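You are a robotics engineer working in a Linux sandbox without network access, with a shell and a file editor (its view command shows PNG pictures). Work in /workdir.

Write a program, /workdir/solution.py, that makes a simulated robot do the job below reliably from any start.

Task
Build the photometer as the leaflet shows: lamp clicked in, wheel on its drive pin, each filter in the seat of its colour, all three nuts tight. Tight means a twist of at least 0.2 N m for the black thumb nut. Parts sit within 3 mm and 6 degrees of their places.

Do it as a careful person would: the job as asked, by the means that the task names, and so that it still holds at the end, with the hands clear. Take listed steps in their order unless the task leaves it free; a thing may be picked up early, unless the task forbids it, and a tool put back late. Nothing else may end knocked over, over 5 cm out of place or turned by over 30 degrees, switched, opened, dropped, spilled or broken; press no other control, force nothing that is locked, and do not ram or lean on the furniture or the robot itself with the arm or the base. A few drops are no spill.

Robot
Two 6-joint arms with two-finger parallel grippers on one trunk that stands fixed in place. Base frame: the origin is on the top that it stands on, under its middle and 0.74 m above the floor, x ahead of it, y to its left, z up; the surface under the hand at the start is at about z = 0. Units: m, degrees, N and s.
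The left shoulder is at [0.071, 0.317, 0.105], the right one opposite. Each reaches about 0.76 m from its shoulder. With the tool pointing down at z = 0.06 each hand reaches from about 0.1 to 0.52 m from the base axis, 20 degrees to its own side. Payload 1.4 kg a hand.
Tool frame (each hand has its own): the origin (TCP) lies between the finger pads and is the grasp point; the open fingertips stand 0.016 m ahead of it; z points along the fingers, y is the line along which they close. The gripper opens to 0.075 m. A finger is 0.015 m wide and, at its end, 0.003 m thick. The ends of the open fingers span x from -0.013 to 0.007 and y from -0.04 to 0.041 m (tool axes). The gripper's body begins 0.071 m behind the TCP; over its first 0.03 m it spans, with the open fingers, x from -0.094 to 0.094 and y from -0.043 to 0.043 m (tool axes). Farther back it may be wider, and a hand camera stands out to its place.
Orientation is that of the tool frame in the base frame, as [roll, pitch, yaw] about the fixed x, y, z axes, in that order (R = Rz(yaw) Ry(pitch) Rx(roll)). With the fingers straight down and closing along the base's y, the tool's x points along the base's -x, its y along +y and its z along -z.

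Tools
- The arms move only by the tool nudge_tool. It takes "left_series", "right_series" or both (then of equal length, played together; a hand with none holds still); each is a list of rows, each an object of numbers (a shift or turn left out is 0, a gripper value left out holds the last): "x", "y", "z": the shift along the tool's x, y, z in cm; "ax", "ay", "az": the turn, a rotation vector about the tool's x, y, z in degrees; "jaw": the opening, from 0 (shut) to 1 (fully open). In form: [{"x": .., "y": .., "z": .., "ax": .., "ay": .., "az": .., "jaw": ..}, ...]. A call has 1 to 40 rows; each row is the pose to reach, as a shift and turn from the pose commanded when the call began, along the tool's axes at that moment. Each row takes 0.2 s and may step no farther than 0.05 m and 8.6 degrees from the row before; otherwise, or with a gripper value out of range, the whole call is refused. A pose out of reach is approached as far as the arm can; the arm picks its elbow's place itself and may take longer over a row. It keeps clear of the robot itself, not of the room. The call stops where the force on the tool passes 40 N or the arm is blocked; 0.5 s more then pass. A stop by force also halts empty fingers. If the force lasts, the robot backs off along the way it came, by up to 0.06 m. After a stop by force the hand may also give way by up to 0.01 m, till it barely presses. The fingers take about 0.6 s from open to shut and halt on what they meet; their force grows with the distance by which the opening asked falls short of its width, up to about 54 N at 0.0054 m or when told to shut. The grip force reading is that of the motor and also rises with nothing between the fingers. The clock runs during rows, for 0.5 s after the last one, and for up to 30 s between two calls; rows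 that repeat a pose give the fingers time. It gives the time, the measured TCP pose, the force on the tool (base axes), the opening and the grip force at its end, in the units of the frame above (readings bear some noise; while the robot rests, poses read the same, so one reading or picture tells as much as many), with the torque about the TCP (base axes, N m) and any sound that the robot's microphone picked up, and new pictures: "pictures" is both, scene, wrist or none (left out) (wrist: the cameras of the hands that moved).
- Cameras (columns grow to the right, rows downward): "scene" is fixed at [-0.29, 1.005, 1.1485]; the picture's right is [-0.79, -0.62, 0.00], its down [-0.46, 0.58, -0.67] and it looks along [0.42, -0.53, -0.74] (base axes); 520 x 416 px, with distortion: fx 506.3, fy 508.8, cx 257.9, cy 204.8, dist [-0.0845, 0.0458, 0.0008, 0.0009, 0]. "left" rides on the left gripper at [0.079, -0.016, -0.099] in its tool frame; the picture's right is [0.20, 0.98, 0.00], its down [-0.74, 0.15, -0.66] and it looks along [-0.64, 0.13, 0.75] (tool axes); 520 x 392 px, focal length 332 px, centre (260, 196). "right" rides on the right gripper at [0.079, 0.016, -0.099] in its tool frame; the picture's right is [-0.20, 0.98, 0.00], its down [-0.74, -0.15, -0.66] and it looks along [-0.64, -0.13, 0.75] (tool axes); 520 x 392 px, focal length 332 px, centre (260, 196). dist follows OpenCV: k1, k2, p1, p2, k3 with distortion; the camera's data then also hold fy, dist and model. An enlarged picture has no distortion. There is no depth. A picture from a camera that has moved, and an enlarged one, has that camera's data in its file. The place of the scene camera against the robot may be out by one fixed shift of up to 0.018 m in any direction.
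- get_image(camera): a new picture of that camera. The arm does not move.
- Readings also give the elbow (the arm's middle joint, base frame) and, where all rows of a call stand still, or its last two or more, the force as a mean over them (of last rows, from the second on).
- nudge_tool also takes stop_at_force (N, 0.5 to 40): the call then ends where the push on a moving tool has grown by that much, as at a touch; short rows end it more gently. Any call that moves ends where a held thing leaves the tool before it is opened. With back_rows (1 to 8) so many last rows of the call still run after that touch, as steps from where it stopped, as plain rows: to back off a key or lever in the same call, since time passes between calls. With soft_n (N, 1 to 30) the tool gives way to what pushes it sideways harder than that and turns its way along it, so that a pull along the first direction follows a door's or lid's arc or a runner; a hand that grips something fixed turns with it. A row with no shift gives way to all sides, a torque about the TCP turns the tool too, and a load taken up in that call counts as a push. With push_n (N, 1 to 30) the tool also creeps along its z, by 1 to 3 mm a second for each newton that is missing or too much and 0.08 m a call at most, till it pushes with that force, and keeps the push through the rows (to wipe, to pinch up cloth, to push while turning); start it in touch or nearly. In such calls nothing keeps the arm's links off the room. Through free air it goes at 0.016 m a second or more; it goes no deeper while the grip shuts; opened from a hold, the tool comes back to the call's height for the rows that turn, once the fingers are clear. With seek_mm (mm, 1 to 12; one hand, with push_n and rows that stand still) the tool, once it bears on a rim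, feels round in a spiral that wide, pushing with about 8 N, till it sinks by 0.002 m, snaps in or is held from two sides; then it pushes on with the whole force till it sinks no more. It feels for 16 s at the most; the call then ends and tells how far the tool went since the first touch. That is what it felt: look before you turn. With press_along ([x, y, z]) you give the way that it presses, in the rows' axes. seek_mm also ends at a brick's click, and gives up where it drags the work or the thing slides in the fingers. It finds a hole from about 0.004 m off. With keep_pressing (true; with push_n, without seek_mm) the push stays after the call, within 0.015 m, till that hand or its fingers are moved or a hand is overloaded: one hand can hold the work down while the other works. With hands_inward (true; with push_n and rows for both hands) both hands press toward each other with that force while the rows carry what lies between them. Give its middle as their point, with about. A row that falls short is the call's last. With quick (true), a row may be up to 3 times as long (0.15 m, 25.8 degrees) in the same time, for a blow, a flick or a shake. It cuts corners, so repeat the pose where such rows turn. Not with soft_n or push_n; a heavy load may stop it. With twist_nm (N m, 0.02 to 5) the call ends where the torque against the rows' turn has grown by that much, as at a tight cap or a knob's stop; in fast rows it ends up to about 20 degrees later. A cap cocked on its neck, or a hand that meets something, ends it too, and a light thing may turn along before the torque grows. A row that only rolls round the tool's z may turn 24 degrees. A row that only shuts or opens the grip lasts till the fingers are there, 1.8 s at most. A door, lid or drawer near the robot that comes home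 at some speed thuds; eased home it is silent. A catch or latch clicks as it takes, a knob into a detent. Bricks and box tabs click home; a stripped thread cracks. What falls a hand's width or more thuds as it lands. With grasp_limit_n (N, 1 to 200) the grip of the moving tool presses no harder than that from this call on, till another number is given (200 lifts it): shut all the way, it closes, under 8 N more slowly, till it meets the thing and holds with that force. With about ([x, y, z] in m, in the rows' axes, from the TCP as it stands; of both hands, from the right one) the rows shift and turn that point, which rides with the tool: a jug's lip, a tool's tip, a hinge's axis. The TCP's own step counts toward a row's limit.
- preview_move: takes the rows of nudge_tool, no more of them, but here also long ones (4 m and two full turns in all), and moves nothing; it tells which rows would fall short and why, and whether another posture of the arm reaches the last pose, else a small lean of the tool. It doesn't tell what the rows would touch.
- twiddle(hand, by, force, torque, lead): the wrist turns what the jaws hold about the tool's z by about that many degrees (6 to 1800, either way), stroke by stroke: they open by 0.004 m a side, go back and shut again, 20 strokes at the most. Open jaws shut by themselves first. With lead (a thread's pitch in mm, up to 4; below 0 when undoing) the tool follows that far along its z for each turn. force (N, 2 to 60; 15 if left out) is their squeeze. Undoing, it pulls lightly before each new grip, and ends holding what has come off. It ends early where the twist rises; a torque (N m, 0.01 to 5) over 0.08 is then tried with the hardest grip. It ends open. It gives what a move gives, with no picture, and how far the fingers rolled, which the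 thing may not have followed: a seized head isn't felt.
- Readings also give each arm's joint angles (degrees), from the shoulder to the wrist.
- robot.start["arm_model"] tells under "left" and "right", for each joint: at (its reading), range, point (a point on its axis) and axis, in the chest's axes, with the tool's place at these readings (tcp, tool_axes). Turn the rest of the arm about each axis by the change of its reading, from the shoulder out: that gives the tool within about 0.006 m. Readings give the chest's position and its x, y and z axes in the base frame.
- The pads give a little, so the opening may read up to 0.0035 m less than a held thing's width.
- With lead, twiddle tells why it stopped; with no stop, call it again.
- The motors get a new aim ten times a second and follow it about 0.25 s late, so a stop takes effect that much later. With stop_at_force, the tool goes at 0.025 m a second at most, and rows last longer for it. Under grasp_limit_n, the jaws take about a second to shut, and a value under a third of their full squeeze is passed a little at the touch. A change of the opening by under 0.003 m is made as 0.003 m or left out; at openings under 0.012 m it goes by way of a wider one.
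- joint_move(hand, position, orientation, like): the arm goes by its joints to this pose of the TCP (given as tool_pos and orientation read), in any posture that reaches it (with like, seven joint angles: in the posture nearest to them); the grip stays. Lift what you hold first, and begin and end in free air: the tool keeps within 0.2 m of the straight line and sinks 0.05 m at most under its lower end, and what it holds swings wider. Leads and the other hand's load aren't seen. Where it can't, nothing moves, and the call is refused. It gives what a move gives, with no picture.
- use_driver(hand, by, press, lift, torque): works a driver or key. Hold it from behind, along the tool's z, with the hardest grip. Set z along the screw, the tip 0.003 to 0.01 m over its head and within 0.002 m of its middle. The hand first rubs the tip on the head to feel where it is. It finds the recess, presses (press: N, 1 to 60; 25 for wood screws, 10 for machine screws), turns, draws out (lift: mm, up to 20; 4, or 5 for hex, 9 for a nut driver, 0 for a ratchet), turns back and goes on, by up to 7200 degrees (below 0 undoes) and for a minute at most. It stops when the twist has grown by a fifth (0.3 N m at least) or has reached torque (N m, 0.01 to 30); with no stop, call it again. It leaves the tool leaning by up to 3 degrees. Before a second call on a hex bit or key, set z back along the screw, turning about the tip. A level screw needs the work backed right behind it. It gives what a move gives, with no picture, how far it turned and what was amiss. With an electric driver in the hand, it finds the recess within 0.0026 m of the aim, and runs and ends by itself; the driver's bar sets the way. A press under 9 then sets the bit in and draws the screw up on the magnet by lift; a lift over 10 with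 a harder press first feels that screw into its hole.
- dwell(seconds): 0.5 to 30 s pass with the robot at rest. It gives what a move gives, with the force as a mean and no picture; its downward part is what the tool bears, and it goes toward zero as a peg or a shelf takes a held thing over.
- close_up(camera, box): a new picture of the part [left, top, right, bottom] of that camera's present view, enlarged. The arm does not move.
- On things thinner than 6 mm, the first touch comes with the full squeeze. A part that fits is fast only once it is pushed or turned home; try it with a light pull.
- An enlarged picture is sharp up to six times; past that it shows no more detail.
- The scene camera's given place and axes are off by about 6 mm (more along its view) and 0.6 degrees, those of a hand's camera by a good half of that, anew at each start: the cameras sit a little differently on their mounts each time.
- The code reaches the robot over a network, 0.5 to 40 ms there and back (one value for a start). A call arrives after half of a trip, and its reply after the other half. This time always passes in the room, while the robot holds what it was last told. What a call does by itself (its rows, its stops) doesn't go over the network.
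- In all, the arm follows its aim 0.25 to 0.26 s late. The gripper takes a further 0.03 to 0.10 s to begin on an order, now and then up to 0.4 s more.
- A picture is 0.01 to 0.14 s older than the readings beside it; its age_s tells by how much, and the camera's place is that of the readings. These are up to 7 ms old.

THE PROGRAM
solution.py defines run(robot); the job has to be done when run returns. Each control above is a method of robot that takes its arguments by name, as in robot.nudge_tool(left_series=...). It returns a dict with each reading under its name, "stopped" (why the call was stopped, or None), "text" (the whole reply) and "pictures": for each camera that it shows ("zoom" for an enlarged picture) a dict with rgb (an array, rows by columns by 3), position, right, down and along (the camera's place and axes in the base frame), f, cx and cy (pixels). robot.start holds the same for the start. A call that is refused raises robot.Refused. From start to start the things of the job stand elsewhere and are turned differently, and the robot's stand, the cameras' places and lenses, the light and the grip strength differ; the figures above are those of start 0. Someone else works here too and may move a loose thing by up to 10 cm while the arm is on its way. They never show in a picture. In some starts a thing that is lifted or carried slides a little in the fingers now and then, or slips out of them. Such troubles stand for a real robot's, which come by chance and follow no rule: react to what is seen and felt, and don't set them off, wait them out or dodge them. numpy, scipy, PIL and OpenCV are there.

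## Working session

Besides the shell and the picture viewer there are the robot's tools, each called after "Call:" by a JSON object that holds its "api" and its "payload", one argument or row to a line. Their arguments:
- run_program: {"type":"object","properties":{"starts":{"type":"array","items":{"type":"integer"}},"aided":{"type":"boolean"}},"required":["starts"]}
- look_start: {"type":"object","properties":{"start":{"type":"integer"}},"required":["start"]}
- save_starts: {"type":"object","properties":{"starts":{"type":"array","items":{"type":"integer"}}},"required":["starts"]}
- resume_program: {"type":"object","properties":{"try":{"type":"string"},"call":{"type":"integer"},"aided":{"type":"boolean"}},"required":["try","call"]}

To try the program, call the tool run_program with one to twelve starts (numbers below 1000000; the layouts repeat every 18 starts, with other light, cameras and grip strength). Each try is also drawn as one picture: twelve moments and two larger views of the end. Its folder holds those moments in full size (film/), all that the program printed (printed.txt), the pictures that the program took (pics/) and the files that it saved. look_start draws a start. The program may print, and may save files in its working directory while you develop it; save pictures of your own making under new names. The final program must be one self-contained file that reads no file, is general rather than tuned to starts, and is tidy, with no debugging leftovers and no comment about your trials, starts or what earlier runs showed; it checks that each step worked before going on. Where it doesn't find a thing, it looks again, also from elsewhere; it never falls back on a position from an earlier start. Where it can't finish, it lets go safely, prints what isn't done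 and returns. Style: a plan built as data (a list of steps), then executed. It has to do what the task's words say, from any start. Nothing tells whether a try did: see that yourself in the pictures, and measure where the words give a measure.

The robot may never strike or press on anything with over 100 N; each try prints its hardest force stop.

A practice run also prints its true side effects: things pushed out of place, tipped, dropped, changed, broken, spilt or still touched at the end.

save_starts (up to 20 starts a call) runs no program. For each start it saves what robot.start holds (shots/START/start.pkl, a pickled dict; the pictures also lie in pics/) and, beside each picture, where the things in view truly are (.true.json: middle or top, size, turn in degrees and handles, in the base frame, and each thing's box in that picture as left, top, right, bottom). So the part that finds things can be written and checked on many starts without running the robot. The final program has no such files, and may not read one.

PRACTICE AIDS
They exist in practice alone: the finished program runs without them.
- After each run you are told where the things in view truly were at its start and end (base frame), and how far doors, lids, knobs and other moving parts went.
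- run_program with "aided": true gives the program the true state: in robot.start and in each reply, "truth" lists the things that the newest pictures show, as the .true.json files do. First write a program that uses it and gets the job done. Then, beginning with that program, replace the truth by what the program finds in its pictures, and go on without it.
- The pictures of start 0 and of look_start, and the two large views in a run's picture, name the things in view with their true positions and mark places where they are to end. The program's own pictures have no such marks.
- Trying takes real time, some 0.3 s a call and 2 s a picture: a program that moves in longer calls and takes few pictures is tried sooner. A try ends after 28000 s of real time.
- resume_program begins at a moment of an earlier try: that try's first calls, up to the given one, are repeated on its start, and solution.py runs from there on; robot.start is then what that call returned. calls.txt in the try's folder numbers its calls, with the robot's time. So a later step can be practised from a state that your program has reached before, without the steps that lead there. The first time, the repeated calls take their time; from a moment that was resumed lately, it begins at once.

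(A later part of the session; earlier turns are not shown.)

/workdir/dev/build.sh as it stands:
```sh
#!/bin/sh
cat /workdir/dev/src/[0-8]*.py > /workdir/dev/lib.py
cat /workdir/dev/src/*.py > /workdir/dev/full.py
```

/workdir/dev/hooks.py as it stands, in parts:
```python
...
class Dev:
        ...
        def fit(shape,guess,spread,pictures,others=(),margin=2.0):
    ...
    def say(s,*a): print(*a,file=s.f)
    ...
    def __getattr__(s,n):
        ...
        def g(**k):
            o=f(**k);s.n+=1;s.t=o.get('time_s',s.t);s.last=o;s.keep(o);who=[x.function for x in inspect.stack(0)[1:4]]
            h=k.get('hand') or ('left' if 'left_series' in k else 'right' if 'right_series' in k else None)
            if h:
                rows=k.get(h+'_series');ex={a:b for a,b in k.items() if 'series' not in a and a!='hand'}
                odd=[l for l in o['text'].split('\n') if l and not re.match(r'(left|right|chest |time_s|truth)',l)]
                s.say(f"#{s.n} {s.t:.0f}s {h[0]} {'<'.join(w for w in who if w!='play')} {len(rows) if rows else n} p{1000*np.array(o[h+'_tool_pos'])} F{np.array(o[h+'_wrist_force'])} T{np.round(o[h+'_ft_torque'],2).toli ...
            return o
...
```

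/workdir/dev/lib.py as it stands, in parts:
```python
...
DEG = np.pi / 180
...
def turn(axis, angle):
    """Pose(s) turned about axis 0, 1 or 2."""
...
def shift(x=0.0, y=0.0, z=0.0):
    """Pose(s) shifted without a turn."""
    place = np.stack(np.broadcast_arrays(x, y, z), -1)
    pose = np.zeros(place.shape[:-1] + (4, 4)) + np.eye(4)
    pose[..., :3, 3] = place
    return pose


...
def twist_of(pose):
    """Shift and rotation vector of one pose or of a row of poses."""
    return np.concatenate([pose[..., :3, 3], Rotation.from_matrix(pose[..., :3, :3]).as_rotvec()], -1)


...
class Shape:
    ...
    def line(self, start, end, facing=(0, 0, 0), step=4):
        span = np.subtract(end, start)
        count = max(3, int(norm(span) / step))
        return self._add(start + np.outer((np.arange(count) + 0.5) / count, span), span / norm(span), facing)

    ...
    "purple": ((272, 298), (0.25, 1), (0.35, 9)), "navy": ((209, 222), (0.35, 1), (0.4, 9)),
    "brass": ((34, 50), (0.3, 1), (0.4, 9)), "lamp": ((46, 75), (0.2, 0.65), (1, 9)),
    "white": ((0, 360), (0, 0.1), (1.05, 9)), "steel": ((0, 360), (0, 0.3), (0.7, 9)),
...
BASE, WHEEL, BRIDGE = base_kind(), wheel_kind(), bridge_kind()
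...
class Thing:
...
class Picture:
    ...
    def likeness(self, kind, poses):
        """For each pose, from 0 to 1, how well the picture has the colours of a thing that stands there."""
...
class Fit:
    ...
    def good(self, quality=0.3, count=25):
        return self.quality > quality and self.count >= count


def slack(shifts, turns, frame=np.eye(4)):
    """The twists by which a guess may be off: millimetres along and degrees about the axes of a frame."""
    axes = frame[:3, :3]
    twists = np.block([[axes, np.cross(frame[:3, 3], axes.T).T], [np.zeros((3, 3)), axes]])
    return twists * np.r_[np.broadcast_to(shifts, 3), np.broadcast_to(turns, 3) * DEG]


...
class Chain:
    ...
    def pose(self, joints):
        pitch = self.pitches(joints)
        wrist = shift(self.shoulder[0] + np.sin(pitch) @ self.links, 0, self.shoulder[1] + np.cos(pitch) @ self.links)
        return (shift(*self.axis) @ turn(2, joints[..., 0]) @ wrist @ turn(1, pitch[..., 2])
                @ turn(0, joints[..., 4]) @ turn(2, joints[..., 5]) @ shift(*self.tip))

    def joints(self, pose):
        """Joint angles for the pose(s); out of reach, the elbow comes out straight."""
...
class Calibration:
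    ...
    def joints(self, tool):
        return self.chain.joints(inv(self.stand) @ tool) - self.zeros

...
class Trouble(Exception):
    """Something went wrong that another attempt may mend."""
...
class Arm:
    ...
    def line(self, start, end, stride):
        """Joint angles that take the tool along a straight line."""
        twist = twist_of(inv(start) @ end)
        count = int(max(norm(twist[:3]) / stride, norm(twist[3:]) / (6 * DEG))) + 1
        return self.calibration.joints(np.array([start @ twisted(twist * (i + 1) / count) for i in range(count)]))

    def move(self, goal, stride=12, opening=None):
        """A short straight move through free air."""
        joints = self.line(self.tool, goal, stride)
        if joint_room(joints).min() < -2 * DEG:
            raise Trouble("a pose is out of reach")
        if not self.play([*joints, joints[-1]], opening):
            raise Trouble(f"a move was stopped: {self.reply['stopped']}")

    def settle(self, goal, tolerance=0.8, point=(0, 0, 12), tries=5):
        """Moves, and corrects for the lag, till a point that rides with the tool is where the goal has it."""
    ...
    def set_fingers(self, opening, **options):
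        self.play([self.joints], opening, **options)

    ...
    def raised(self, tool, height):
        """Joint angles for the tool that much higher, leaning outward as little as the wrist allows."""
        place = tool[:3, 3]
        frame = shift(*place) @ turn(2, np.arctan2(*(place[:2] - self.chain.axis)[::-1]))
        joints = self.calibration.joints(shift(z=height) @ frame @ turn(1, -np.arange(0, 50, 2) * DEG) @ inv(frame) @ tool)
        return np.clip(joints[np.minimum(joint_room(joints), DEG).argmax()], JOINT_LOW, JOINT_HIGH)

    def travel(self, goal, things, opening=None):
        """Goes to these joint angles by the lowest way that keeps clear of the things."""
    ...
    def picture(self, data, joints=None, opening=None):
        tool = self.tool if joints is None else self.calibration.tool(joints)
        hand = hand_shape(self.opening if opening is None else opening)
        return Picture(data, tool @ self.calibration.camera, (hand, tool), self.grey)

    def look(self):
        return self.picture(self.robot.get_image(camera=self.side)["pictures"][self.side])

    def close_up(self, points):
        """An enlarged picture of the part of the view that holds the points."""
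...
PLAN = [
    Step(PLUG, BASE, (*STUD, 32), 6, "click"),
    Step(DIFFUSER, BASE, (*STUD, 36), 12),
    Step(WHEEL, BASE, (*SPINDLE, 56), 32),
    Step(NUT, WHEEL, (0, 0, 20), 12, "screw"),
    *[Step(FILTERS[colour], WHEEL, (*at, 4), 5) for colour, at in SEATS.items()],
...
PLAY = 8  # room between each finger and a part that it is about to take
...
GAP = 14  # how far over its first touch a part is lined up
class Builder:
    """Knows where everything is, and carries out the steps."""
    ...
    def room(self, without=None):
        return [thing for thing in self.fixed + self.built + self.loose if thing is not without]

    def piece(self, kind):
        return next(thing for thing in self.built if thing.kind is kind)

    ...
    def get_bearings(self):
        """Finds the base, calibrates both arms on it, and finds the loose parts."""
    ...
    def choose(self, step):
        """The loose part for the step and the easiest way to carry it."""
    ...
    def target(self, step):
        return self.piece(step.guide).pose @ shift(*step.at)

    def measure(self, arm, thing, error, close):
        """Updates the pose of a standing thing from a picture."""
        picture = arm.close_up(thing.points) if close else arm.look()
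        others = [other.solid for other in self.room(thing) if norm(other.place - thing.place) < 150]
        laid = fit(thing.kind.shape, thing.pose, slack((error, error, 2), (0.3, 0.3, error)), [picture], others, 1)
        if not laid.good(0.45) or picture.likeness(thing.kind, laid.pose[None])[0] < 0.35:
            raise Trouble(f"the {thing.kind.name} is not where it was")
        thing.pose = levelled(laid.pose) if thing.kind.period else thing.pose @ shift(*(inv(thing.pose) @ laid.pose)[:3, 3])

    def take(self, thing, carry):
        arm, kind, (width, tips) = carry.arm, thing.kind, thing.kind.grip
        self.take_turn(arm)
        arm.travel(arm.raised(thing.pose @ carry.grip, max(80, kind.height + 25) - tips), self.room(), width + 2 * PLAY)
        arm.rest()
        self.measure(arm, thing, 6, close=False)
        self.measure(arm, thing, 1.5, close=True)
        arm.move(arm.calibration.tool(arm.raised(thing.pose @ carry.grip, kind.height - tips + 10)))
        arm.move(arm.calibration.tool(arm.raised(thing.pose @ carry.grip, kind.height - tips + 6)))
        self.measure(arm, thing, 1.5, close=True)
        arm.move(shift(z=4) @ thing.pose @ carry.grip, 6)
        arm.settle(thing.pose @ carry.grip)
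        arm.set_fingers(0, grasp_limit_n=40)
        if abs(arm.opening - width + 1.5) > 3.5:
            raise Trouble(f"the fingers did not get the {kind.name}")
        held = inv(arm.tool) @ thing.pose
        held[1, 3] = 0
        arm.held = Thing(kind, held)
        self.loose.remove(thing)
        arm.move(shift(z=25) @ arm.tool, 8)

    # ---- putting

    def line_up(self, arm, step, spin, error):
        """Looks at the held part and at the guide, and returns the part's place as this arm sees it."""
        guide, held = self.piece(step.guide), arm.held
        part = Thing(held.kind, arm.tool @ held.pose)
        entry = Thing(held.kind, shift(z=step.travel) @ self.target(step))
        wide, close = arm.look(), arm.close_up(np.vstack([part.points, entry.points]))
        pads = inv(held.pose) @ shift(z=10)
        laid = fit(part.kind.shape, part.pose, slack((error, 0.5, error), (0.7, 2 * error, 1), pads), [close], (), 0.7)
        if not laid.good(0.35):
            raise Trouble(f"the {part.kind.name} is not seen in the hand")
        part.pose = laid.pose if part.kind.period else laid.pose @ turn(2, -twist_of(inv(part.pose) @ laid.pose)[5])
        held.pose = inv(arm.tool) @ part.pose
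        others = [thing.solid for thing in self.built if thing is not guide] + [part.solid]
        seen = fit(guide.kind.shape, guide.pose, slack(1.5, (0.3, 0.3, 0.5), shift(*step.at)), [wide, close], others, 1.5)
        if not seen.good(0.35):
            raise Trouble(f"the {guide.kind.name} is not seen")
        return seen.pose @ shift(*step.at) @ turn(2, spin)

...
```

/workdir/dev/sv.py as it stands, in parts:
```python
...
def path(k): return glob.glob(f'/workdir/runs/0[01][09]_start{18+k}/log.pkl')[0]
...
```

View /workdir/start0/pics/000_scene.png

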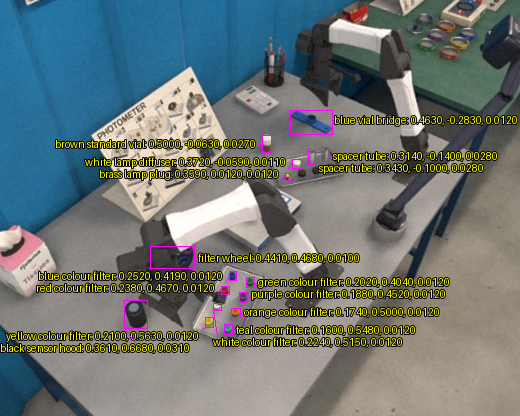

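```bash
cd /workdir/dev; python - <<'E'
import re
p='src/60_builder.py'; s=open(p).read()
s=s.replace("""        if not laid.good(0.45) or picture.likeness(thing.kind, laid.pose[None])[0] < 0.35:""","""        if not laid.good(0.45) or not close and picture.likeness(thing.kind, laid.pose[None])[0] < 0.25:""")
s=s.replace("arm.settle(thing.pose @ carry.grip)\n","arm.settle(thing.pose @ carry.grip, 1.2, tries=3)\n")
s=s.replace("""        arm.move(shift(z=25) @ arm.tool, 8)
""","""        arm.move(shift(z=25) @ arm.tool, 8)
        arm.move(arm.calibration.tool(arm.raised(arm.tool, 40)))
""")
a=s.index("    def line_up(")
s=s[:a]+'''    def see_guide(self, step, pictures, part, error):
        """The place for the step as these pictures show it."""
        guide = self.piece(step.guide)
        others = [thing.solid for thing in self.built if thing is not guide] + [part.solid]
        play = 0.5 if step.guide is BASE else 1.5
        seen = fit(guide.kind.shape, guide.pose, slack(error, (error / 5, error / 5, play), shift(*step.at)), pictures, others, 1.5)
        if not seen.good(0.35):
            raise Trouble(f"the {guide.kind.name} is not seen")
        return seen.pose @ shift(*step.at)

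    def line_up(self, arm, step, spin, error, sag=1.5):
        """Looks at the held part and at the guide, and returns the part's place as this arm sees it."""
        held = arm.held
        part = Thing(held.kind, arm.tool @ held.pose)
        entry = Thing(held.kind, shift(z=step.travel) @ self.target(step))
        wide, close = arm.look(), arm.close_up(np.vstack([part.points, entry.points]))
        pads = inv(held.pose) @ shift(z=10)
        laid = fit(part.kind.shape, part.pose, slack((error, 0.5, error), (0.7, 2 * error, 1), pads), [close],
                   [thing.solid for thing in self.built], 0.7)
        if not laid.good(0.35):
            raise Trouble(f"the {part.kind.name} is not seen in the hand")
        part.pose = laid.pose if part.kind.period else laid.pose @ turn(2, -twist_of(inv(part.pose) @ laid.pose)[5])
        held.pose = inv(arm.tool) @ part.pose
        return self.see_guide(step, [wide, close], part, sag) @ turn(2, spin)

    def bring(self, step, carry):
        """Holds the part just over its place, and returns that place."""
        arm = carry.arm
        place = self.target(step) @ turn(2, carry.spin)

        def tool(gap):
            return shift(z=step.travel + gap) @ place @ inv(arm.held.pose)

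        arm.travel(arm.raised(tool(GAP), 8), self.room())
        arm.move(tool(GAP))
        place = self.line_up(arm, step, carry.spin, 2)
        arm.settle(tool(8), 1.5, arm.held.place, 2)
        place = self.line_up(arm, step, carry.spin, 0.7)
        arm.move(tool(5), 4)
        arm.settle(tool(3), 0.9, arm.held.place, 3)
        return place

    def offset(self, arm, step, spin):
        """How the held part lies against its place."""
        place = self.line_up(arm, step, spin, 1, 3)
        return inv(place) @ arm.tool @ arm.held.pose

    def lower(self, arm, step, place):
        """Slides the held part down as far as it goes under a light push."""
        seat = place @ inv(arm.held.pose)
        depth = step.travel - 4 if step.fastening == "screw" else -2
        rows = arm.line(arm.tool, shift(z=depth) @ seat, 4)
        arm.play([*rows, rows[-1]], stop_at_force=16 + 10 * (step.fastening == "click"))
        while step.fastening == "click" and "snap" not in arm.reply["text"] and depth > -14:
            depth -= 2
            arm.play([arm.calibration.joints(shift(z=depth) @ seat)], touching=True)
        if step.fastening == "click":
            if "snap" not in arm.reply["text"]:
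                raise Trouble(f"the {step.kind.name} did not click")
            arm.play(arm.line(shift(z=depth) @ seat, shift(z=-1) @ seat, 3), touching=True)

    def let_go(self, arm, step):
        arm.play([arm.joints], touching=True)
        arm.set_fingers(step.kind.grip[0] + PLAY)
        part, arm.held = Thing(step.kind, arm.tool @ arm.held.pose), None
        top = max(thing.place[2] + thing.kind.height for thing in self.built + [part])
        arm.move(shift(z=step.kind.height - step.kind.grip[1] + 8) @ arm.tool, 5)
        return part

    def check(self, arm, step, spin):
        """Looks whether the part stands in its place, and notes it as built."""
        part = Thing(step.kind, self.target(step) @ turn(2, spin))
        arm.set_fingers(max(40, arm.opening))
        wide, close = arm.look(), arm.close_up(part.points)
        place = self.see_guide(step, [wide, close], part, 1.5) @ turn(2, spin)
        laid = fit(part.kind.shape, place, slack((0.7, 0.7, 2), (1.5, 1.5, 2)), [close], [thing.solid for thing in self.built], 1)
        miss = twist_of(inv(place) @ laid.pose)
        if not laid.good(0.35) or norm(miss[:3]) > 2.5 or norm(miss[3:5]) > 4 * DEG:
            raise Trouble(f"the {part.kind.name} is not in its place")
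        if part.kind.period:
            part.pose = part.pose @ shift(*miss[:2]) @ turn(2, miss[5])
        self.built.append(part)
'''
open(p,'w').write(s)
p='src/20_things.py'; s=open(p).read()
s=s.replace('"lamp": ((46, 75), (0.2, 0.65), (1, 9))','"lamp": ((46, 80), (0.15, 0.65), (0.7, 9))')
open(p,'w').write(s)
E
cat >> hooks.py <<'E'

def names(M): return {k.name:k for k in [M.BASE]+[st.kind for st in M.PLAN]}
def save(r,b,tag,extra=None):
    st=dict(n=r.n,start=r.start,arms=[(a.calibration,a.grey,a.aim,a.held and (a.held.kind.name,a.held.pose)) for a in b.arms],
        built=[(t.kind.name,t.pose) for t in b.built],loose=[(t.kind.name,t.pose) for t in b.loose],extra=extra)
    os.makedirs('ck',exist_ok=True);pickle.dump(st,open(f'ck/{tag}.pkl','wb'));r.say(f'== checkpoint {tag} call {r.n} t={r.t:.0f} wall={time.time()-r.t0:.0f}')
def load(r,M,path):
    st=pickle.load(open('/workdir/runs/'+path,'rb'));now=r.start;r.start=st['start'];r.n=st['n'];b=M.Builder(r);K=names(M)
    for a,(c,g,aim,h) in zip(b.arms,st['arms']):
        a.calibration,a.chain,a.grey,a.aim,a.reply=c,c.chain,g,aim,now;a.held=h and M.Thing(K[h[0]],h[1])
    b.built=[M.Thing(K[n],p) for n,p in st['built']];b.loose=[M.Thing(K[n],p) for n,p in st['loose']]
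    return b,st['extra']
E
sed -i 's/(left|right|chest |time_s|truth)/(left|right|chest |time_s|truth)/; s/odd=\[l for l in o\[.text.\].split(.\\n.) if l and not re.match(r.(left|right|chest |time_s|truth).,l)\]/odd=[l for l in o["text"].split("\\n") if l and not re.match(r"(left|right|chest |time_s|truth)",l.strip())]/' hooks.py; grep -n "odd=" hooks.py
sh build.sh
cat > /workdir/solution.py <<'E'
import sys; sys.path.insert(0,'/workdir/dev')
import lib as M,hooks,pickle,time
from lib import *
def off(T): d=twist_of(T);d[3:]/=DEG;return d
def run(robot):
    r=hooks.Dev(robot,M);b=Builder(r)
    b.get_bearings();r.say([(t.kind.name,t.place.round()) for t in b.loose])
    for i,step in enumerate(PLAN[:4]):
        hooks.save(r,b,i)
        thing,carry=b.choose(step);arm=carry.arm
        r.say('STEP',i,step.kind.name,arm.side,f'cost {carry.cost:.1f} tilt {np.degrees(np.arccos(-carry.grip[2,2])):.0f}')
        b.take(thing,carry);place=b.bring(step,carry)
        r.say('above',off(inv(place)@arm.tool@arm.held.pose))
        b.lower(arm,step,place)
        r.say('read',off(inv(place)@arm.tool@arm.held.pose),'seen',off(b.offset(arm,step,carry.spin)))
        if step.fastening=='screw':
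            hooks.save(r,b,'nut',(arm.side,carry.spin,place));return
        b.let_go(arm,step);b.check(arm,step,carry.spin)
E
```

```text
32:                odd=[l for l in o["text"].split("\n") if l and not re.match(r"(left|right|chest |time_s|truth)",l.strip())]
```

Call:
{"api": "run_program", "payload": {
  "starts": [18,21,26,22]
}}

```text
start 18: the program crashed; ended at 207 s after 130 calls; force stops 0; side effects: none; picture: runs/015_start18/film.png
truly, at the start (base frame, m): white lamp diffuser middle [0.372, -0.059, 0.011], turned -126.0 degrees; filter wheel middle [0.441, 0.468, 0.01], turned -36.0 degrees; red colour filter middle [0.238, 0.467, 0.012], turned -74.0 degrees; orange colour filter middle [0.174, 0.5, 0.012], turned -74.0 degrees; yellow colour filter middle [0.21, 0.563, 0.012], turned -74.0 degrees; green colour filter middle [0.202, 0.404, 0.012], turned -74.0 degrees; blue colour filter middle [0.252, 0.419, 0.012], turned -74.0 degrees; purple colour filter middle [0.188, 0.452, 0.012], turned -74.0 degrees; white colour filter middle [0.224, 0.515, 0.012], turned -74.0 degrees; spacer tube middle [0.343, -0.1, 0.028], turned -126.0 degrees; spacer tube middle [0.314, -0.14, 0.028], turned -126.0 degrees; blue vial bridge middle [0.463, -0.283, 0.012], turned 89.0 degrees; brown standard vial middle [0.5, -0.063, 0.027], turned -14.0 degrees; black sensor hood middle [0.361, 0.668, 0.031], turned 41.0 degrees; brass lamp plug middle [0.359, 0.012, 0.012], turned -126.0 degrees; black thumb nut middle [0.33, -0.029, 0.012], turned -126.0 degrees
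truly, at the end (base frame, m): white lamp diffuser middle [0.372, -0.059, 0.011], turned -126.0 degrees; filter wheel middle [0.441, 0.468, 0.01], turned -36.0 degrees; red colour filter middle [0.238, 0.467, 0.012], turned -74.0 degrees; orange colour filter middle [0.174, 0.5, 0.012], turned -74.0 degrees; yellow colour filter middle [0.21, 0.563, 0.012], turned -74.0 degrees; green colour filter middle [0.202, 0.404, 0.012], turned -74.0 degrees; teal colour filter middle [0.16, 0.548, 0.012], turned -74.0 degrees; blue colour filter middle [0.252, 0.419, 0.012], turned -74.0 degrees; purple colour filter middle [0.188, 0.452, 0.012], turned -74.0 degrees; white colour filter middle [0.224, 0.515, 0.012], turned -74.0 degrees; spacer tube middle [0.343, -0.1, 0.028], turned -126.0 degrees; spacer tube middle [0.314, -0.14, 0.028], turned -126.0 degrees; blue vial bridge middle [0.463, -0.283, 0.012], turned 89.0 degrees; brown standard vial middle [0.5, -0.063, 0.027], turned -14.0 degrees; black sensor hood middle [0.361, 0.668, 0.031], turned 41.0 degrees; black thumb nut middle [0.33, -0.029, 0.012], turned -126.0 degrees
Traceback (most recent call last):
  File "solution.py", line 12, in run
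    b.take(thing,carry);place=b.bring(step,carry)
    ~~~~~~^^^^^^^^^^^^^
  File "/workdir/dev/lib.py", line 1125, in take
    self.measure(arm, thing, 1.5, close=True)
    ~~~~~~~~~~~~^^^^^^^^^^^^^^^^^^^^^^^^^^^^^
  File "/workdir/dev/lib.py", line 1113, in measure
    raise Trouble(f"the {thing.kind.name} is not where it was")
lib.Trouble: the diffuser is not where it was

start 21: the program crashed; ended at 206 s after 135 calls; force stops 0; side effects: none; picture: runs/015_start21/film.png
truly, at the start (base frame, m): white lamp diffuser middle [0.191, -0.03, 0.011], turned -88.0 degrees; filter wheel middle [0.443, 0.45, 0.01], turned -35.0 degrees; red colour filter middle [0.287, 0.474, 0.012], turned -85.0 degrees; orange colour filter middle [0.231, 0.52, 0.012], turned -85.0 degrees; yellow colour filter middle [0.279, 0.574, 0.012], turned -85.0 degrees; green colour filter middle [0.239, 0.42, 0.012], turned -85.0 degrees; teal colour filter middle [0.227, 0.57, 0.012], turned -85.0 degrees; blue colour filter middle [0.291, 0.424, 0.012], turned -85.0 degrees; purple colour filter middle [0.235, 0.47, 0.012], turned -85.0 degrees; white colour filter middle [0.283, 0.524, 0.012], turned -85.0 degrees; spacer tube middle [0.193, -0.08, 0.028], turned -88.0 degrees; spacer tube middle [0.195, -0.13, 0.028], turned -88.0 degrees; blue vial bridge middle [0.541, -0.021, 0.012], turned 110.0 degrees; brown standard vial middle [0.407, -0.213, 0.027], turned -144.0 degrees; black sensor hood middle [0.49, 0.622, 0.031], turned -27.0 degrees; brass lamp plug middle [0.138, 0.018, 0.012], turned -88.0 degrees
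truly, at the end (base frame, m): white lamp diffuser middle [0.191, -0.03, 0.011], turned -88.0 degrees; filter wheel middle [0.443, 0.45, 0.01], turned -35.0 degrees; orange colour filter middle [0.231, 0.52, 0.012], turned -85.0 degrees; yellow colour filter middle [0.279, 0.574, 0.012], turned -85.0 degrees; teal colour filter middle [0.227, 0.57, 0.012], turned -85.0 degrees; blue colour filter middle [0.291, 0.424, 0.012], turned -85.0 degrees; spacer tube middle [0.193, -0.08, 0.028], turned -88.0 degrees; spacer tube middle [0.195, -0.13, 0.028], turned -88.0 degrees; blue vial bridge middle [0.541, -0.021, 0.012], turned 110.0 degrees; brass lamp plug middle [0.335, 0.182, 0.04], turned -89.0 degrees; black thumb nut middle [0.139, -0.032, 0.012], turned -88.0 degrees; black thumb nut middle [0.141, -0.082, 0.012], turned -88.0 degrees; black thumb nut middle [0.143, -0.132, 0.012], turned -88.0 degrees; steel parts tray middle [0.166, -0.056, 0.006], turned -88.0 degrees; photometer base middle [0.335, 0.2, 0.05], turned -90.0 degrees
Traceback (most recent call last):
  File "solution.py", line 12, in run
    b.take(thing,carry);place=b.bring(step,carry)
    ~~~~~~^^^^^^^^^^^^^
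  File "/workdir/dev/lib.py", line 1122, in take
    self.measure(arm, thing, 1.5, close=True)
    ~~~~~~~~~~~~^^^^^^^^^^^^^^^^^^^^^^^^^^^^^
  File "/workdir/dev/lib.py", line 1113, in measure
    raise Trouble(f"the {thing.kind.name} is not where it was")
lib.Trouble: the diffuser is not where it was

start 26: the program crashed; ended at 262 s after 170 calls; force stops 0; side effects: none; picture: runs/015_start26/film.png
truly, at the start (base frame, m): white lamp diffuser middle [0.338, -0.563, 0.011], turned -97.0 degrees; filter wheel middle [0.396, -0.076, 0.01], turned -39.0 degrees; red colour filter middle [0.21, -0.05, 0.012], turned -64.0 degrees; orange colour filter middle [0.142, -0.027, 0.012], turned -64.0 degrees; yellow colour filter middle [0.167, 0.041, 0.012], turned -64.0 degrees; green colour filter middle [0.185, -0.117, 0.012], turned -64.0 degrees; teal colour filter middle [0.12, 0.018, 0.012], turned -64.0 degrees; blue colour filter middle [0.232, -0.095, 0.012], turned -64.0 degrees; purple colour filter middle [0.163, -0.072, 0.012], turned -64.0 degrees; white colour filter middle [0.189, -0.004, 0.012], turned -64.0 degrees; spacer tube middle [0.332, -0.612, 0.028], turned -97.0 degrees; spacer tube middle [0.327, -0.662, 0.028], turned -97.0 degrees; blue vial bridge middle [0.126, -0.56, 0.012], turned 170.0 degrees; brown standard vial middle [0.543, -0.602, 0.027], turned -85.0 degrees; black sensor hood middle [0.45, 0.062, 0.031], turned -106.0 degrees; brass lamp plug middle [0.293, -0.507, 0.012], turned -97.0 degrees
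truly, at the end (base frame, m): white lamp diffuser middle [0.336, -0.318, 0.045], turned 112.0 degrees; filter wheel middle [0.377, -0.163, 0.033], turned -67.0 degrees; red colour filter middle [0.21, -0.05, 0.012], turned -64.0 degrees; orange colour filter middle [0.142, -0.027, 0.012], turned -64.0 degrees; yellow colour filter middle [0.167, 0.041, 0.012], turned -64.0 degrees; green colour filter middle [0.185, -0.117, 0.012], turned -64.0 degrees; teal colour filter middle [0.12, 0.018, 0.012], turned -64.0 degrees; blue colour filter middle [0.232, -0.095, 0.012], turned -64.0 degrees; purple colour filter middle [0.163, -0.072, 0.012], turned -64.0 degrees; white colour filter middle [0.189, -0.004, 0.012], turned -64.0 degrees; spacer tube middle [0.332, -0.612, 0.028], turned -97.0 degrees; spacer tube middle [0.327, -0.662, 0.028], turned -97.0 degrees; blue vial bridge middle [0.126, -0.56, 0.012], turned 170.0 degrees; brown standard vial middle [0.543, -0.602, 0.027], turned -85.0 degrees; black sensor hood middle [0.45, 0.062, 0.031], turned -106.0 degrees; brass lamp plug middle [0.335, -0.318, 0.041], turned 113.0 degrees
Traceback (most recent call last):
  File "solution.py", line 12, in run
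    b.take(thing,carry);place=b.bring(step,carry)
                              ~~~~~~~^^^^^^^^^^^^
  File "/workdir/dev/lib.py", line 1173, in bring
    arm.travel(arm.raised(tool(GAP), 8), self.room())
    ~~~~~~~~~~^^^^^^^^^^^^^^^^^^^^^^^^^^^^^^^^^^^^^^^
  File "/workdir/dev/lib.py", line 894, in travel
    raise Trouble(f"a move was stopped: {self.reply['stopped']}")
lib.Trouble: a move was stopped: stopped in row 13 (right hand): the held thing left the tool; the commanded pose is now the measured one

start 22: the program ran to its end; ended at 318 s after 224 calls; force stops 0; side effects: ph nut is still touched; picture: runs/015_start22/film.png
truly, at the start (base frame, m): filter wheel middle [0.46, 0.253, 0.01], turned -46.0 degrees; red colour filter middle [0.296, 0.24, 0.012], turned -90.0 degrees; orange colour filter middle [0.244, 0.29, 0.012], turned -90.0 degrees; yellow colour filter middle [0.296, 0.34, 0.012], turned -90.0 degrees; green colour filter middle [0.244, 0.19, 0.012], turned -90.0 degrees; teal colour filter middle [0.244, 0.34, 0.012], turned -90.0 degrees; blue colour filter middle [0.296, 0.19, 0.012], turned -90.0 degrees; purple colour filter middle [0.244, 0.24, 0.012], turned -90.0 degrees; white colour filter middle [0.296, 0.29, 0.012], turned -90.0 degrees; spacer tube middle [0.326, -0.353, 0.028], turned -86.0 degrees; blue vial bridge middle [0.591, -0.277, 0.012], turned -49.0 degrees; brown standard vial middle [0.473, -0.198, 0.027], turned 120.0 degrees; black sensor hood middle [0.216, 0.435, 0.031], turned -23.0 degrees; black thumb nut middle [0.267, -0.257, 0.012], turned -86.0 degrees; black thumb nut middle [0.271, -0.307, 0.012], turned -86.0 degrees; black thumb nut middle [0.274, -0.357, 0.012],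 turned -86.0 degrees
truly, at the end (base frame, m): white lamp diffuser middle [0.335, -0.018, 0.044], turned -76.0 degrees; filter wheel middle [0.335, 0.031, 0.066], turned -91.0 degrees; red colour filter middle [0.296, 0.24, 0.012], turned -90.0 degrees; orange colour filter middle [0.244, 0.29, 0.012], turned -90.0 degrees; yellow colour filter middle [0.296, 0.34, 0.012], turned -90.0 degrees; green colour filter middle [0.244, 0.19, 0.012], turned -90.0 degrees; teal colour filter middle [0.244, 0.34, 0.012], turned -90.0 degrees; blue colour filter middle [0.296, 0.19, 0.012], turned -90.0 degrees; purple colour filter middle [0.244, 0.24, 0.012], turned -90.0 degrees; white colour filter middle [0.296, 0.29, 0.012], turned -90.0 degrees; spacer tube middle [0.323, -0.303, 0.028], turned -86.0 degrees; spacer tube middle [0.326, -0.353, 0.028], turned -86.0 degrees; blue vial bridge middle [0.591, -0.277, 0.012], turned -49.0 degrees; brown standard vial middle [0.473, -0.198, 0.027], turned 120.0 degrees; black sensor hood middle [0.216, 0.435, 0.031], turned -23.0 degrees; black thumb nut middle [0.267, -0.257, 0.012], turned -86.0 degrees
```

```bash
cd /workdir/runs; sed -n '/checkpoint 0/,$p' 015_start22/log.txt | cut -c1-200
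```

```text
== checkpoint 0 call 92 t=134 wall=224
STEP 0 lamp plug right cost 2.7 tilt 0
#93 172s l travel<park 40 p[288.4 507.7 323.8] F[-1.  -0.3 -0.2] T[0.09, 0.04, 0.01] o75.1 
#94 173s l travel<park 1 p[288.5 507.8 323.9] F[ 1.3 -0.1 -0.1] T[0.08, 0.03, 0.0] o75.1 
#95 178s r travel<take 21 p[ 266.  -203.7  102.6] F[-1.8 -0.1  1.3] T[0.01, 0.07, -0.08] o34.3 
  fit33 measure lamp plug q0.84 n104 at[ 258.6 -210.5    3.5] d[-1.6  0.2  0.6 -0.1 -0.   0. ]
  fit34 measure lamp plug q0.87 n104 at[ 258.2 -210.3    4.5] d[-0.4  0.2  1.1 -0.2 -0.1  0. ]
#99 181s r move<take 6 p[ 263.2 -204.9   48. ] F[0.  0.1 2.2] T[0.0, 0.05, -0.03] o34.3 
#100 182s r move<take 2 p[ 264.3 -205.1   42. ] F[-0.6 -0.3  1.3] T[0.01, 0.05, -0.04] o34.3 
  fit35 measure lamp plug q0.92 n105 at[ 258.  -210.7    4.5] d[-0.2 -0.4 -0.  -0.2 -0.1  0. ]
#102 183s r move<take 4 p[ 262.5 -205.4   27. ] F[-0.6  0.1  1.9] T[-0.02, 0.05, -0.04] o34.3 
#103 184s r move<settle 2 p[ 263.4 -204.9   23.8] F[ 0.3 -0.7  3.1] T[0.01, 0.06, 0.04] o34.3 
#104 185s r set_fingers<take 1 p[ 264.2 -204.9   23. ] F[-2.8 -1.6  0.7] T[0.02, 0.02, 0.03] o16.7 {'grasp_limit_n': 40}
#105 187s r move<take 5 p[ 266.5 -205.7   45.9] F[ 0.9 -0.3 -1.3] T[-0.01, -0.04, 0.0] o16.7 
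#106 188s r move<take 5 p[ 266.6 -206.5   85.5] F[ 0.4  0.4 -2. ] T[0.04, -0.06, 0.01] o16.7 
#107 191s r travel<bring 9 p[334.  -12.7  84.8] F[-4.7 -3.2 -1.1] T[0.07, -0.03, 0.07] o16.7 
#108 192s r move<bring 2 p[333.5 -16.1  73.9] F[-0.9 -1.   1.8] T[-0.03, 0.01, 0.06] o16.7 
  fit36 line_up lamp plug q0.91 n66 at[329.7 -23.2  52.5] d[ 0.5 -0.8  0.3 -0.3 -0.1 -0. ]
  fit37 see_guide base q0.89 n359 at[330.5  -3.7  -0.3] d[-0.9 -2.1 -0.3  0.  -0.1 -0.3]
#111 193s r move<settle 2 p[334.4 -14.3  64.1] F[5.3 3.3 0.1] T[0.0, 0.03, 0.07] o16.7 
#112 194s r move<settle 2 p[335.1 -14.3  66.6] F[5.2 3.4 1.6] T[-0.06, 0.02, -0.01] o16.7 
  fit38 line_up lamp plug q0.88 n66 at[331.7 -21.3  45.1] d[-0.   0.   0.  -0.1  0.  -0. ]
  fit39 see_guide base q0.85 n339 at[330.6  -3.1   0.5] d[-0.9 -1.5  0.5  0.1 -0.  -0.1]
#115 195s r move<bring 2 p[333.8 -14.6  66.1] F[4.8 4.4 0.3] T[-0.08, 0.0, 0.03] o16.7 
#116 196s r move<settle 2 p[334.3 -14.4  63.8] F[ 2.7  3.  -0.1] T[-0.07, 0.0, -0.05] o16.7 
above [ 0.4  0.2  9.8  0.2  0.4 -0.3]
#117 197s r lower<run 4 p[332.3 -13.2  57.1] F[ 2.7 -0.1 10.7] T[-0.09, 0.01, -0.04] o16.7 {'stop_at_force': 26}
#118 198s r lower<run 1 p[332.5 -13.3  55.9] F[-0.3 -2.6 10.1] T[-0.11, 0.01, -0.03] o16.7 
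#119 198s r lower<run 1 p[332.1 -13.4  55. ] F[ 2.2 -0.1 14.1] T[-0.14, 0.01, 0.01] o16.7 
#120 199s r lower<run 1 p[332.2 -13.2  52.3] F[-2.1 -4.7 11.3] T[-0.07, -0.07, -0.03] o16.7  heard: snap
#121 200s r lower<run 3 p[332.6 -13.4  53.6] F[-2.3 -3.2 -1.3] T[0.08, -0.04, -0.07] o16.7 
  fit40 line_up lamp plug q0.90 n51 at[329.2 -20.3  32.2] d[-0.   0.1  0.1  0.   0.1 -0. ]
  fit41 see_guide base q0.84 n302 at[329.3  -2.7  -0.2] d[-2.1 -1.1 -0.2  0.2 -0.2  0.2]
read [-1.3 -0.5 -0.5  0.3  0.6  0. ] seen [-0.3  0.1  0.3  0.3  0.8 -0.3]
#124 201s r let_go<run 1 p[332.8 -13.8  53.9] F[4.5 2.7 3.9] T[-0.11, 0.02, -0.07] o16.7 
#125 202s r set_fingers<let_go 1 p[332.8 -13.4  53.2] F[3.4 2.1 0.6] T[-0.07, 0.04, -0.07] o25.8 
#126 204s r move<let_go 6 p[333.6 -12.5  71.4] F[ 0.2  0.  -2.3] T[0.01, -0.08, -0.04] o25.8 
#127 205s r set_fingers<check 1 p[334.  -12.2  72.4] F[-1.1 -1.2 -2.7] T[0.03, -0.03, -0.04] o39.8 
  fit42 see_guide base q0.87 n344 at[329.4  -2.6   0.4] d[-2.1 -1.   0.4  0.1 -0.1  0.2]
  fit43 check lamp plug q0.91 n104 at[329.3 -20.4  32.8] d[ 0.   0.2  0.4  0.4  0.3 -0. ]
== checkpoint 1 call 129 t=205 wall=294
STEP 1 diffuser right cost 3.6 tilt 5
#130 209s r travel<take 9 p[ 325.7 -255.2   96. ] F[3.5 0.3 0.8] T[-0.06, -0.04, -0.07] o42.8 
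  fit44 measure diffuser q0.82 n103 at[ 312.9 -256.9    5.3] d[-2.7 -0.1  5.7 -0.2  0.2  0. ]
  fit45 measure diffuser q0.85 n103 at[ 313.1 -256.7    5.9] d[ 0.2  0.2  0.5 -0.2 -0.1 -0. ]
#134 212s r move<take 6 p[ 311.8 -253.2   45.1] F[-0.8 -0.6  1.9] T[-0.04, 0.07, -0.01] o42.8 
#135 213s r move<take 2 p[ 317.5 -253.5   40. ] F[-4.3  1.5 -0.5] T[-0.04, 0.06, -0.03] o42.8 
  fit46 measure diffuser q0.66 n104 at[ 313.6 -257.1    5.1] d[ 0.5 -0.4 -0.8 -0.2 -0.   0. ]
#137 214s r move<take 4 p[ 320.6 -253.5   29. ] F[-0.9 -0.4  3. ] T[0.02, 0.08, -0.02] o42.8 
#138 215s r move<settle 2 p[ 318.4 -253.7   23.2] F[ 0.  -0.7  1.7] T[0.02, 0.07, -0.03] o42.8 
#139 216s r set_fingers<take 1 p[ 318.  -252.7   22.3] F[-2.7 -1.3 -1.5] T[0.07, 0.03, 0.03] o24.8 {'grasp_limit_n': 40}
#140 218s r move<take 5 p[ 319.8 -252.6   45.5] F[-0.2  0.  -2.3] T[0.0, -0.05, -0.01] o24.8 
#141 219s r move<take 5 p[ 319.5 -253.8   85. ] F[-1.2 -0.1 -1.3] T[0.0, -0.02, -0.03] o24.8 
#142 222s r travel<bring 12 p[334.6 -11.6  94.3] F[-4.5 -3.6 -2.8] T[0.05, -0.01, 0.05] o24.8 
#143 223s r move<bring 2 p[332.8 -14.   84.9] F[-0.9 -0.1  1.8] T[-0.01, 0.04, 0.02] o24.8 
  fit47 line_up diffuser q0.80 n67 at[329.  -20.2  63.6] d[-0.3  0.7  0.2 -0.5 -0.1 -0. ]
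  fit48 see_guide base q0.82 n333 at[330.8  -3.6  -0.6] d[-0.6 -2.  -0.6  0.1 -0.3 -0.2]
#146 224s r move<settle 2 p[334.5 -17.1  74.4] F[2.9 2.  0.6] T[-0.04, 0.01, -0.02] o24.8 
#147 225s r move<settle 2 p[335.3 -14.5  76.3] F[ 1.8  1.7 -0.2] T[0.0, 0.05, 0.01] o24.8 
  fit49 line_up diffuser q0.87 n68 at[331.7 -20.6  55. ] d[ 0.  0.  0.  0.  0. -0.]
  fit50 see_guide base q0.81 n331 at[329.8  -2.1   0.4] d[-1.6 -0.5  0.4  0.2 -0.1  0.1]
#150 226s r move<bring 2 p[333.4 -15.4  73.9] F[4.2 3.9 0.1] T[-0.05, 0.04, -0.01] o24.8 
#151 227s r move<settle 2 p[332.8 -14.   73.7] F[-2.2 -1.6 -1.3] T[-0.06, 0.01, 0.01] o24.8 
#152 228s r move<settle 2 p[333.6 -13.5  73.6] F[ 0.5 -0.9  0.8] T[-0.05, 0.03, -0.02] o24.8 
#153 229s r move<settle 2 p[334.  -13.7  73.1] F[-4.5 -2.3 -0.8] T[-0.06, 0.03, -0.03] o24.8 
above [ 0.8  0.2 15.3  0.3  0.1 -0.3]
#154 231s r lower<run 6 p[332.1 -13.6  58. ] F[ 0.7 -0.1  5.1] T[-0.08, 0.0, -0.02] o24.8 {'stop_at_force': 16}
  fit51 line_up diffuser q0.87 n58 at[328.5 -19.9  36.7] d[ 0.   0.   0.  -0.  -0.2  0. ]
  fit52 see_guide base q0.81 n311 at[329.1  -2.3  -0.8] d[-2.4 -0.7 -0.8  0.1 -0.2  0.2]
read [-1.2  0.4  0.2  0.5  0.4 -0.2] seen [-0.6  0.4  1.5  0.6  0.1 -0.3]
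#157 232s r let_go<run 1 p[332.9 -13.7  58.2] F[-3.2 -1.7  1.2] T[-0.04, -0.03, -0.05] o24.8 
#158 233s r set_fingers<let_go 1 p[332.7 -13.5  58.2] F[-1.1 -0.7  1.3] T[-0.11, 0.0, -0.02] o33.7 
#159 234s r move<let_go 5 p[333.7 -12.9  72.6] F[ 1.2  1.5 -3.8] T[0.01, -0.05, -0.07] o33.7 
#160 235s r set_fingers<check 1 p[333.8 -12.   74. ] F[-0.8 -1.  -2.9] T[0.04, -0.05, 0.0] o39.8 
  fit53 see_guide base q0.82 n342 at[329.2  -2.    0.5] d[-2.2 -0.4  0.5  0.2 -0.1  0.1]
  fit54 check diffuser q0.84 n97 at[328.8 -19.4  37.9] d[-0.3  0.5  1.4  0.4  0.1  0. ]
== checkpoint 2 call 162 t=235 wall=335
STEP 2 wheel left cost 2.8 tilt 5
#163 240s r travel<park 18 p[ 291.7 -507.4  324.1] F[ 1.3 -2.8  3.5] T[-0.06, -0.05, 0.06] o39.8 
#164 248s l travel<take 36 p[464.3 241.6 101.1] F[-6.   2.2 -1.2] T[-0.05, 0.07, 0.05] o45.9 
  fit55 measure wheel q0.95 n964 at[457.9 252.7   2.1] d[-0.5 -0.2  0.8  0.6  0.1 -0.3]
  fit56 measure wheel q0.94 n971 at[457.9 252.7   2.3] d[-0.  -0.   0.2  0.6  0.2  0.1]
#169 253s l move<take 6 p[464.  245.6  48.2] F[-0.8  0.6  1.6] T[0.0, 0.05, 0.05] o45.9 
#170 254s l move<take 2 p[464.8 246.   42.1] F[-5.7  2.  -0.1] T[-0.05, 0.01, 0.03] o45.9 
  fit57 measure wheel q0.90 n904 at[458.  252.9   2.2] d[ 0.2  0.2 -0.   0.6  0.1  0.1]
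#172 255s l move<take 4 p[464.6 247.4  31.2] F[-0.1 -0.3  1.3] T[-0.03, 0.03, 0.07] o45.9 
#173 256s l move<settle 2 p[464.5 245.4  25.1] F[-2.   1.1  0.8] T[-0.01, 0.02, -0.01] o45.9 
#174 257s l set_fingers<take 1 p[465.  245.   25.1] F[-2.5  2.3  1.3] T[-0.07, 0.02, 0.0] o28.9 {'grasp_limit_n': 40}
#175 259s l move<take 5 p[465.6 245.7  45.3] F[ 1.5  0.1 -4. ] T[0.0, -0.05, 0.03] o28.9 
#176 260s l move<take 5 p[464.8 246.6  85.5] F[ 2.1 -0.3 -2.6] T[0.02, -0.03, -0.02] o28.9 
#177 265s l travel<bring 18 p[331.9  19.1 139. ] F[-0.8 -0.3 -0.2] T[0.04, 0.1, 0.03] o28.9 
#178 266s l move<bring 2 p[334.5  17.2 128.5] F[0.  0.7 0.9] T[-0.02, 0.07, 0.01] o28.9 
  fit58 line_up wheel q0.86 n836 at[331.   26.7 102.3] d[-0.5 -0.7 -0.2  0.6  0.   0.1]
  fit59 see_guide base q0.92 n250 at[332.8   0.3  -0.2] d[ 1.3  1.9 -0.2  0.1  0.3  0.2]
#181 267s l move<settle 2 p[336.6  20.7 121.9] F[0.7 0.2 1.4] T[-0.02, 0.01, 0.03] o28.9 
  fit60 line_up wheel q0.85 n838 at[332.9  30.4  95.8] d[-0.  -0.  -0.  -0.   0.1 -0. ]
  fit61 see_guide base q0.93 n294 at[332.7   0.5  -0.1] d[ 1.2  2.1 -0.1  0.1  0.2  0.2]
#184 268s l move<bring 2 p[336.2  20.3 118.9] F[ 0.2 -1.   1.2] T[-0.02, 0.06, 0.05] o28.9 
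#185 269s l move<settle 2 p[335.8  21.3 113.8] F[ 3.8 -5.2  0.9] T[0.01, 0.04, 0.04] o28.9 
#186 270s l move<settle 2 p[336.8  19.9 116.4] F[ 0.  0. -4.] T[-0.05, -0.01, 0.04] o28.9 
#187 271s l move<settle 2 p[336.8  20.8 117.6] F[-0.2 -0.4 -4. ] T[-0.02, 0.0, 0.0] o28.9 
above [-0.2  0.7 35.4  0.1 -0.1 -0.4]
#188 273s l lower<run 11 p[335.5  21.3  85.4] F[0.4 0.1 1.4] T[0.0, 0.04, 0.02] o28.9 {'stop_at_force': 16}
  fit62 line_up wheel q0.87 n826 at[332.2  30.8  59.2] d[-0.  -0.   0.   0.1 -0.1  0.1]
  fit63 see_guide base q0.93 n460 at[332.5   0.4  -0.1] d[ 1.1  2.  -0.1  0.   0.2  0.2]
read [-0.5 -0.3  3.2  0.2 -0.4 -0.5] seen [-0.7 -0.3  3.2  0.3 -0.4 -0.4]
#191 274s l let_go<run 1 p[336.   21.1  86.7] F[-0.8  1.4 -2.1] T[-0.06, 0.0, 0.05] o28.9 
#192 275s l set_fingers<let_go 1 p[336.   21.5  87.8] F[ 1.6 -2.9 -0.2] T[-0.07, -0.02, 0.03] o38.1 
#193 277s l move<let_go 6 p[335.7  21.  107.2] F[ 0.3 -0.3 -2.7] T[-0.04, 0.0, 0.04] o38.1 
#194 278s l set_fingers<check 1 p[335.3  20.9 107.2] F[ 2.6 -3.6 -0.1] T[-0.08, 0.02, 0.0] o41.1 
  fit64 see_guide base q0.90 n481 at[331.8  -0.8   0.6] d[ 0.4  0.8  0.6  0.1  0.1 -0. ]
  fit65 check wheel q0.89 n905 at[331.8  29.7  56.7] d[-0.   0.5  0.   0.2 -0.1 -0.4]
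== checkpoint 3 call 196 t=278 wall=386
STEP 3 thumb nut right cost 2.7 tilt 10
#197 290s l travel<park 40 p[309.3 485.6 343.4] F[-0.1 -1.1 -3.4] T[0.05, -0.01, -0.01] o41.1 
#198 292s l travel<park 6 p[285.3 503.8 325.2] F[-1.5 -1.3 -3.3] T[0.01, 0.04, -0.02] o41.1 
#199 297s r travel<take 22 p[ 269.5 -306.   103.2] F[3. 0. 2.] T[0.05, 0.07, -0.02] o42.8 
  fit66 measure thumb nut q0.95 n112 at[ 263.9 -310.4    9.9] d[-4.3  1.1  2.1 -0.  -0.1 -0. ]
  fit67 measure thumb nut q0.84 n112 at[ 263.4 -310.3   10.6] d[-0.4  0.1  0.8 -0.1 -0.1  0. ]
#203 300s r move<take 6 p[ 266.7 -307.9   52.8] F[-1.8  1.1  2.3] T[0.07, 0.07, -0.04] o42.8 
#204 300s r move<take 2 p[ 267.2 -307.6   48.3] F[-1.6 -0.3  1.5] T[0.03, 0.04, -0.02] o42.8 
  fit68 measure thumb nut q0.82 n114 at[ 262.8 -310.5    9.1] d[-0.6 -0.2 -1.5 -0.2 -0.1 -0. ]
#206 302s r move<take 4 p[ 266.6 -307.    33.3] F[0.2 0.7 2.3] T[0.0, 0.04, -0.03] o42.8 
#207 303s r move<settle 2 p[ 266.6 -308.1   29.4] F[-1.4  0.2  1.2] T[-0.01, 0.07, 0.0] o42.8 
#208 304s r set_fingers<take 1 p[ 266.1 -308.2   28.6] F[ 1.7 -0.2  1.1] T[0.02, 0.05, -0.03] o25.8 {'grasp_limit_n': 40}
#209 306s r move<take 5 p[ 269.5 -308.    52.6] F[ 0.2  0.4 -3.5] T[0.03, -0.02, -0.01] o25.8 
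#210 307s r move<take 5 p[ 268.9 -308.3   92.7] F[-0.4 -0.5 -2.8] T[-0.03, -0.04, -0.02] o25.8 
#211 311s r travel<bring 17 p[330.3  36.3 137. ] F[-4.1 -3.5 -2.6] T[0.06, -0.02, 0.02] o25.8 
#212 312s r move<bring 2 p[331.7  29.4 125.7] F[2.4 1.4 2.5] T[-0.03, 0.08, 0.03] o25.8 
  fit69 line_up thumb nut q0.78 n103 at[328.2  24.9 100.9] d[-0.4  0.2 -0.5 -0.4 -0.6  0.1]
  fit70 see_guide wheel q0.89 n889 at[331.9  27.4  56.4] d[ 0.5 -1.5  0.4  0.2  0.1 -0.4]
#215 313s r move<settle 2 p[336.4  31.3 120.9] F[-3.2 -5.2 -2. ] T[-0.05, 0.03, 0.02] o25.8 
  fit71 line_up thumb nut q0.80 n103 at[333.   26.7  96.2] d[-0.1 -0.1  0.1 -0.1  0.1  0. ]
  fit72 see_guide wheel q0.87 n902 at[331.6  27.9  56.2] d[ 0.2 -1.   0.2  0.1  0.  -0.4]
#218 314s r move<bring 2 p[336.2  32.6 117.1] F[1.2 0.9 0.5] T[-0.05, 0.01, 0.06] o25.8 
#219 315s r move<settle 2 p[336.8  32.5 116.4] F[4.7 5.9 6.3] T[-0.04, -0.02, 0.02] o25.8 
#220 316s r move<settle 2 p[336.6  32.8 116.2] F[-3.7 -4.8 -2.8] T[-0.01, -0.05, 0.03] o25.8 
#221 317s r move<settle 2 p[335.5  33.4 116.3] F[5.  5.6 6.1] T[-0.07, -0.01, 0.04] o25.8 
above [ 1.2  0.2 15.3  0.1 -0.4  0.1]
#222 318s r lower<run 3 p[335.2  33.1 114.7] F[ 2.4  3.2 15.2] T[-0.08, 0.04, 0.06] o25.8 {'stop_at_force': 16}
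  fit73 line_up thumb nut q0.81 n103 at[331.9  28.8  89.9] d[-0.   0.   0.   0.2  0.  -0. ]
  fit74 see_guide wheel q0.87 n849 at[330.2  28.5  54.8] d[-1.3 -0.5 -1.2 -0.1 -0.  -0.2]
read [ 0.9  0.2 13.7  0.1 -0.8  0.1] seen [ 1.3 -1.1 15.2  0.1 -0.9 -0.1]
== checkpoint nut call 224 t=318 wall=436
```

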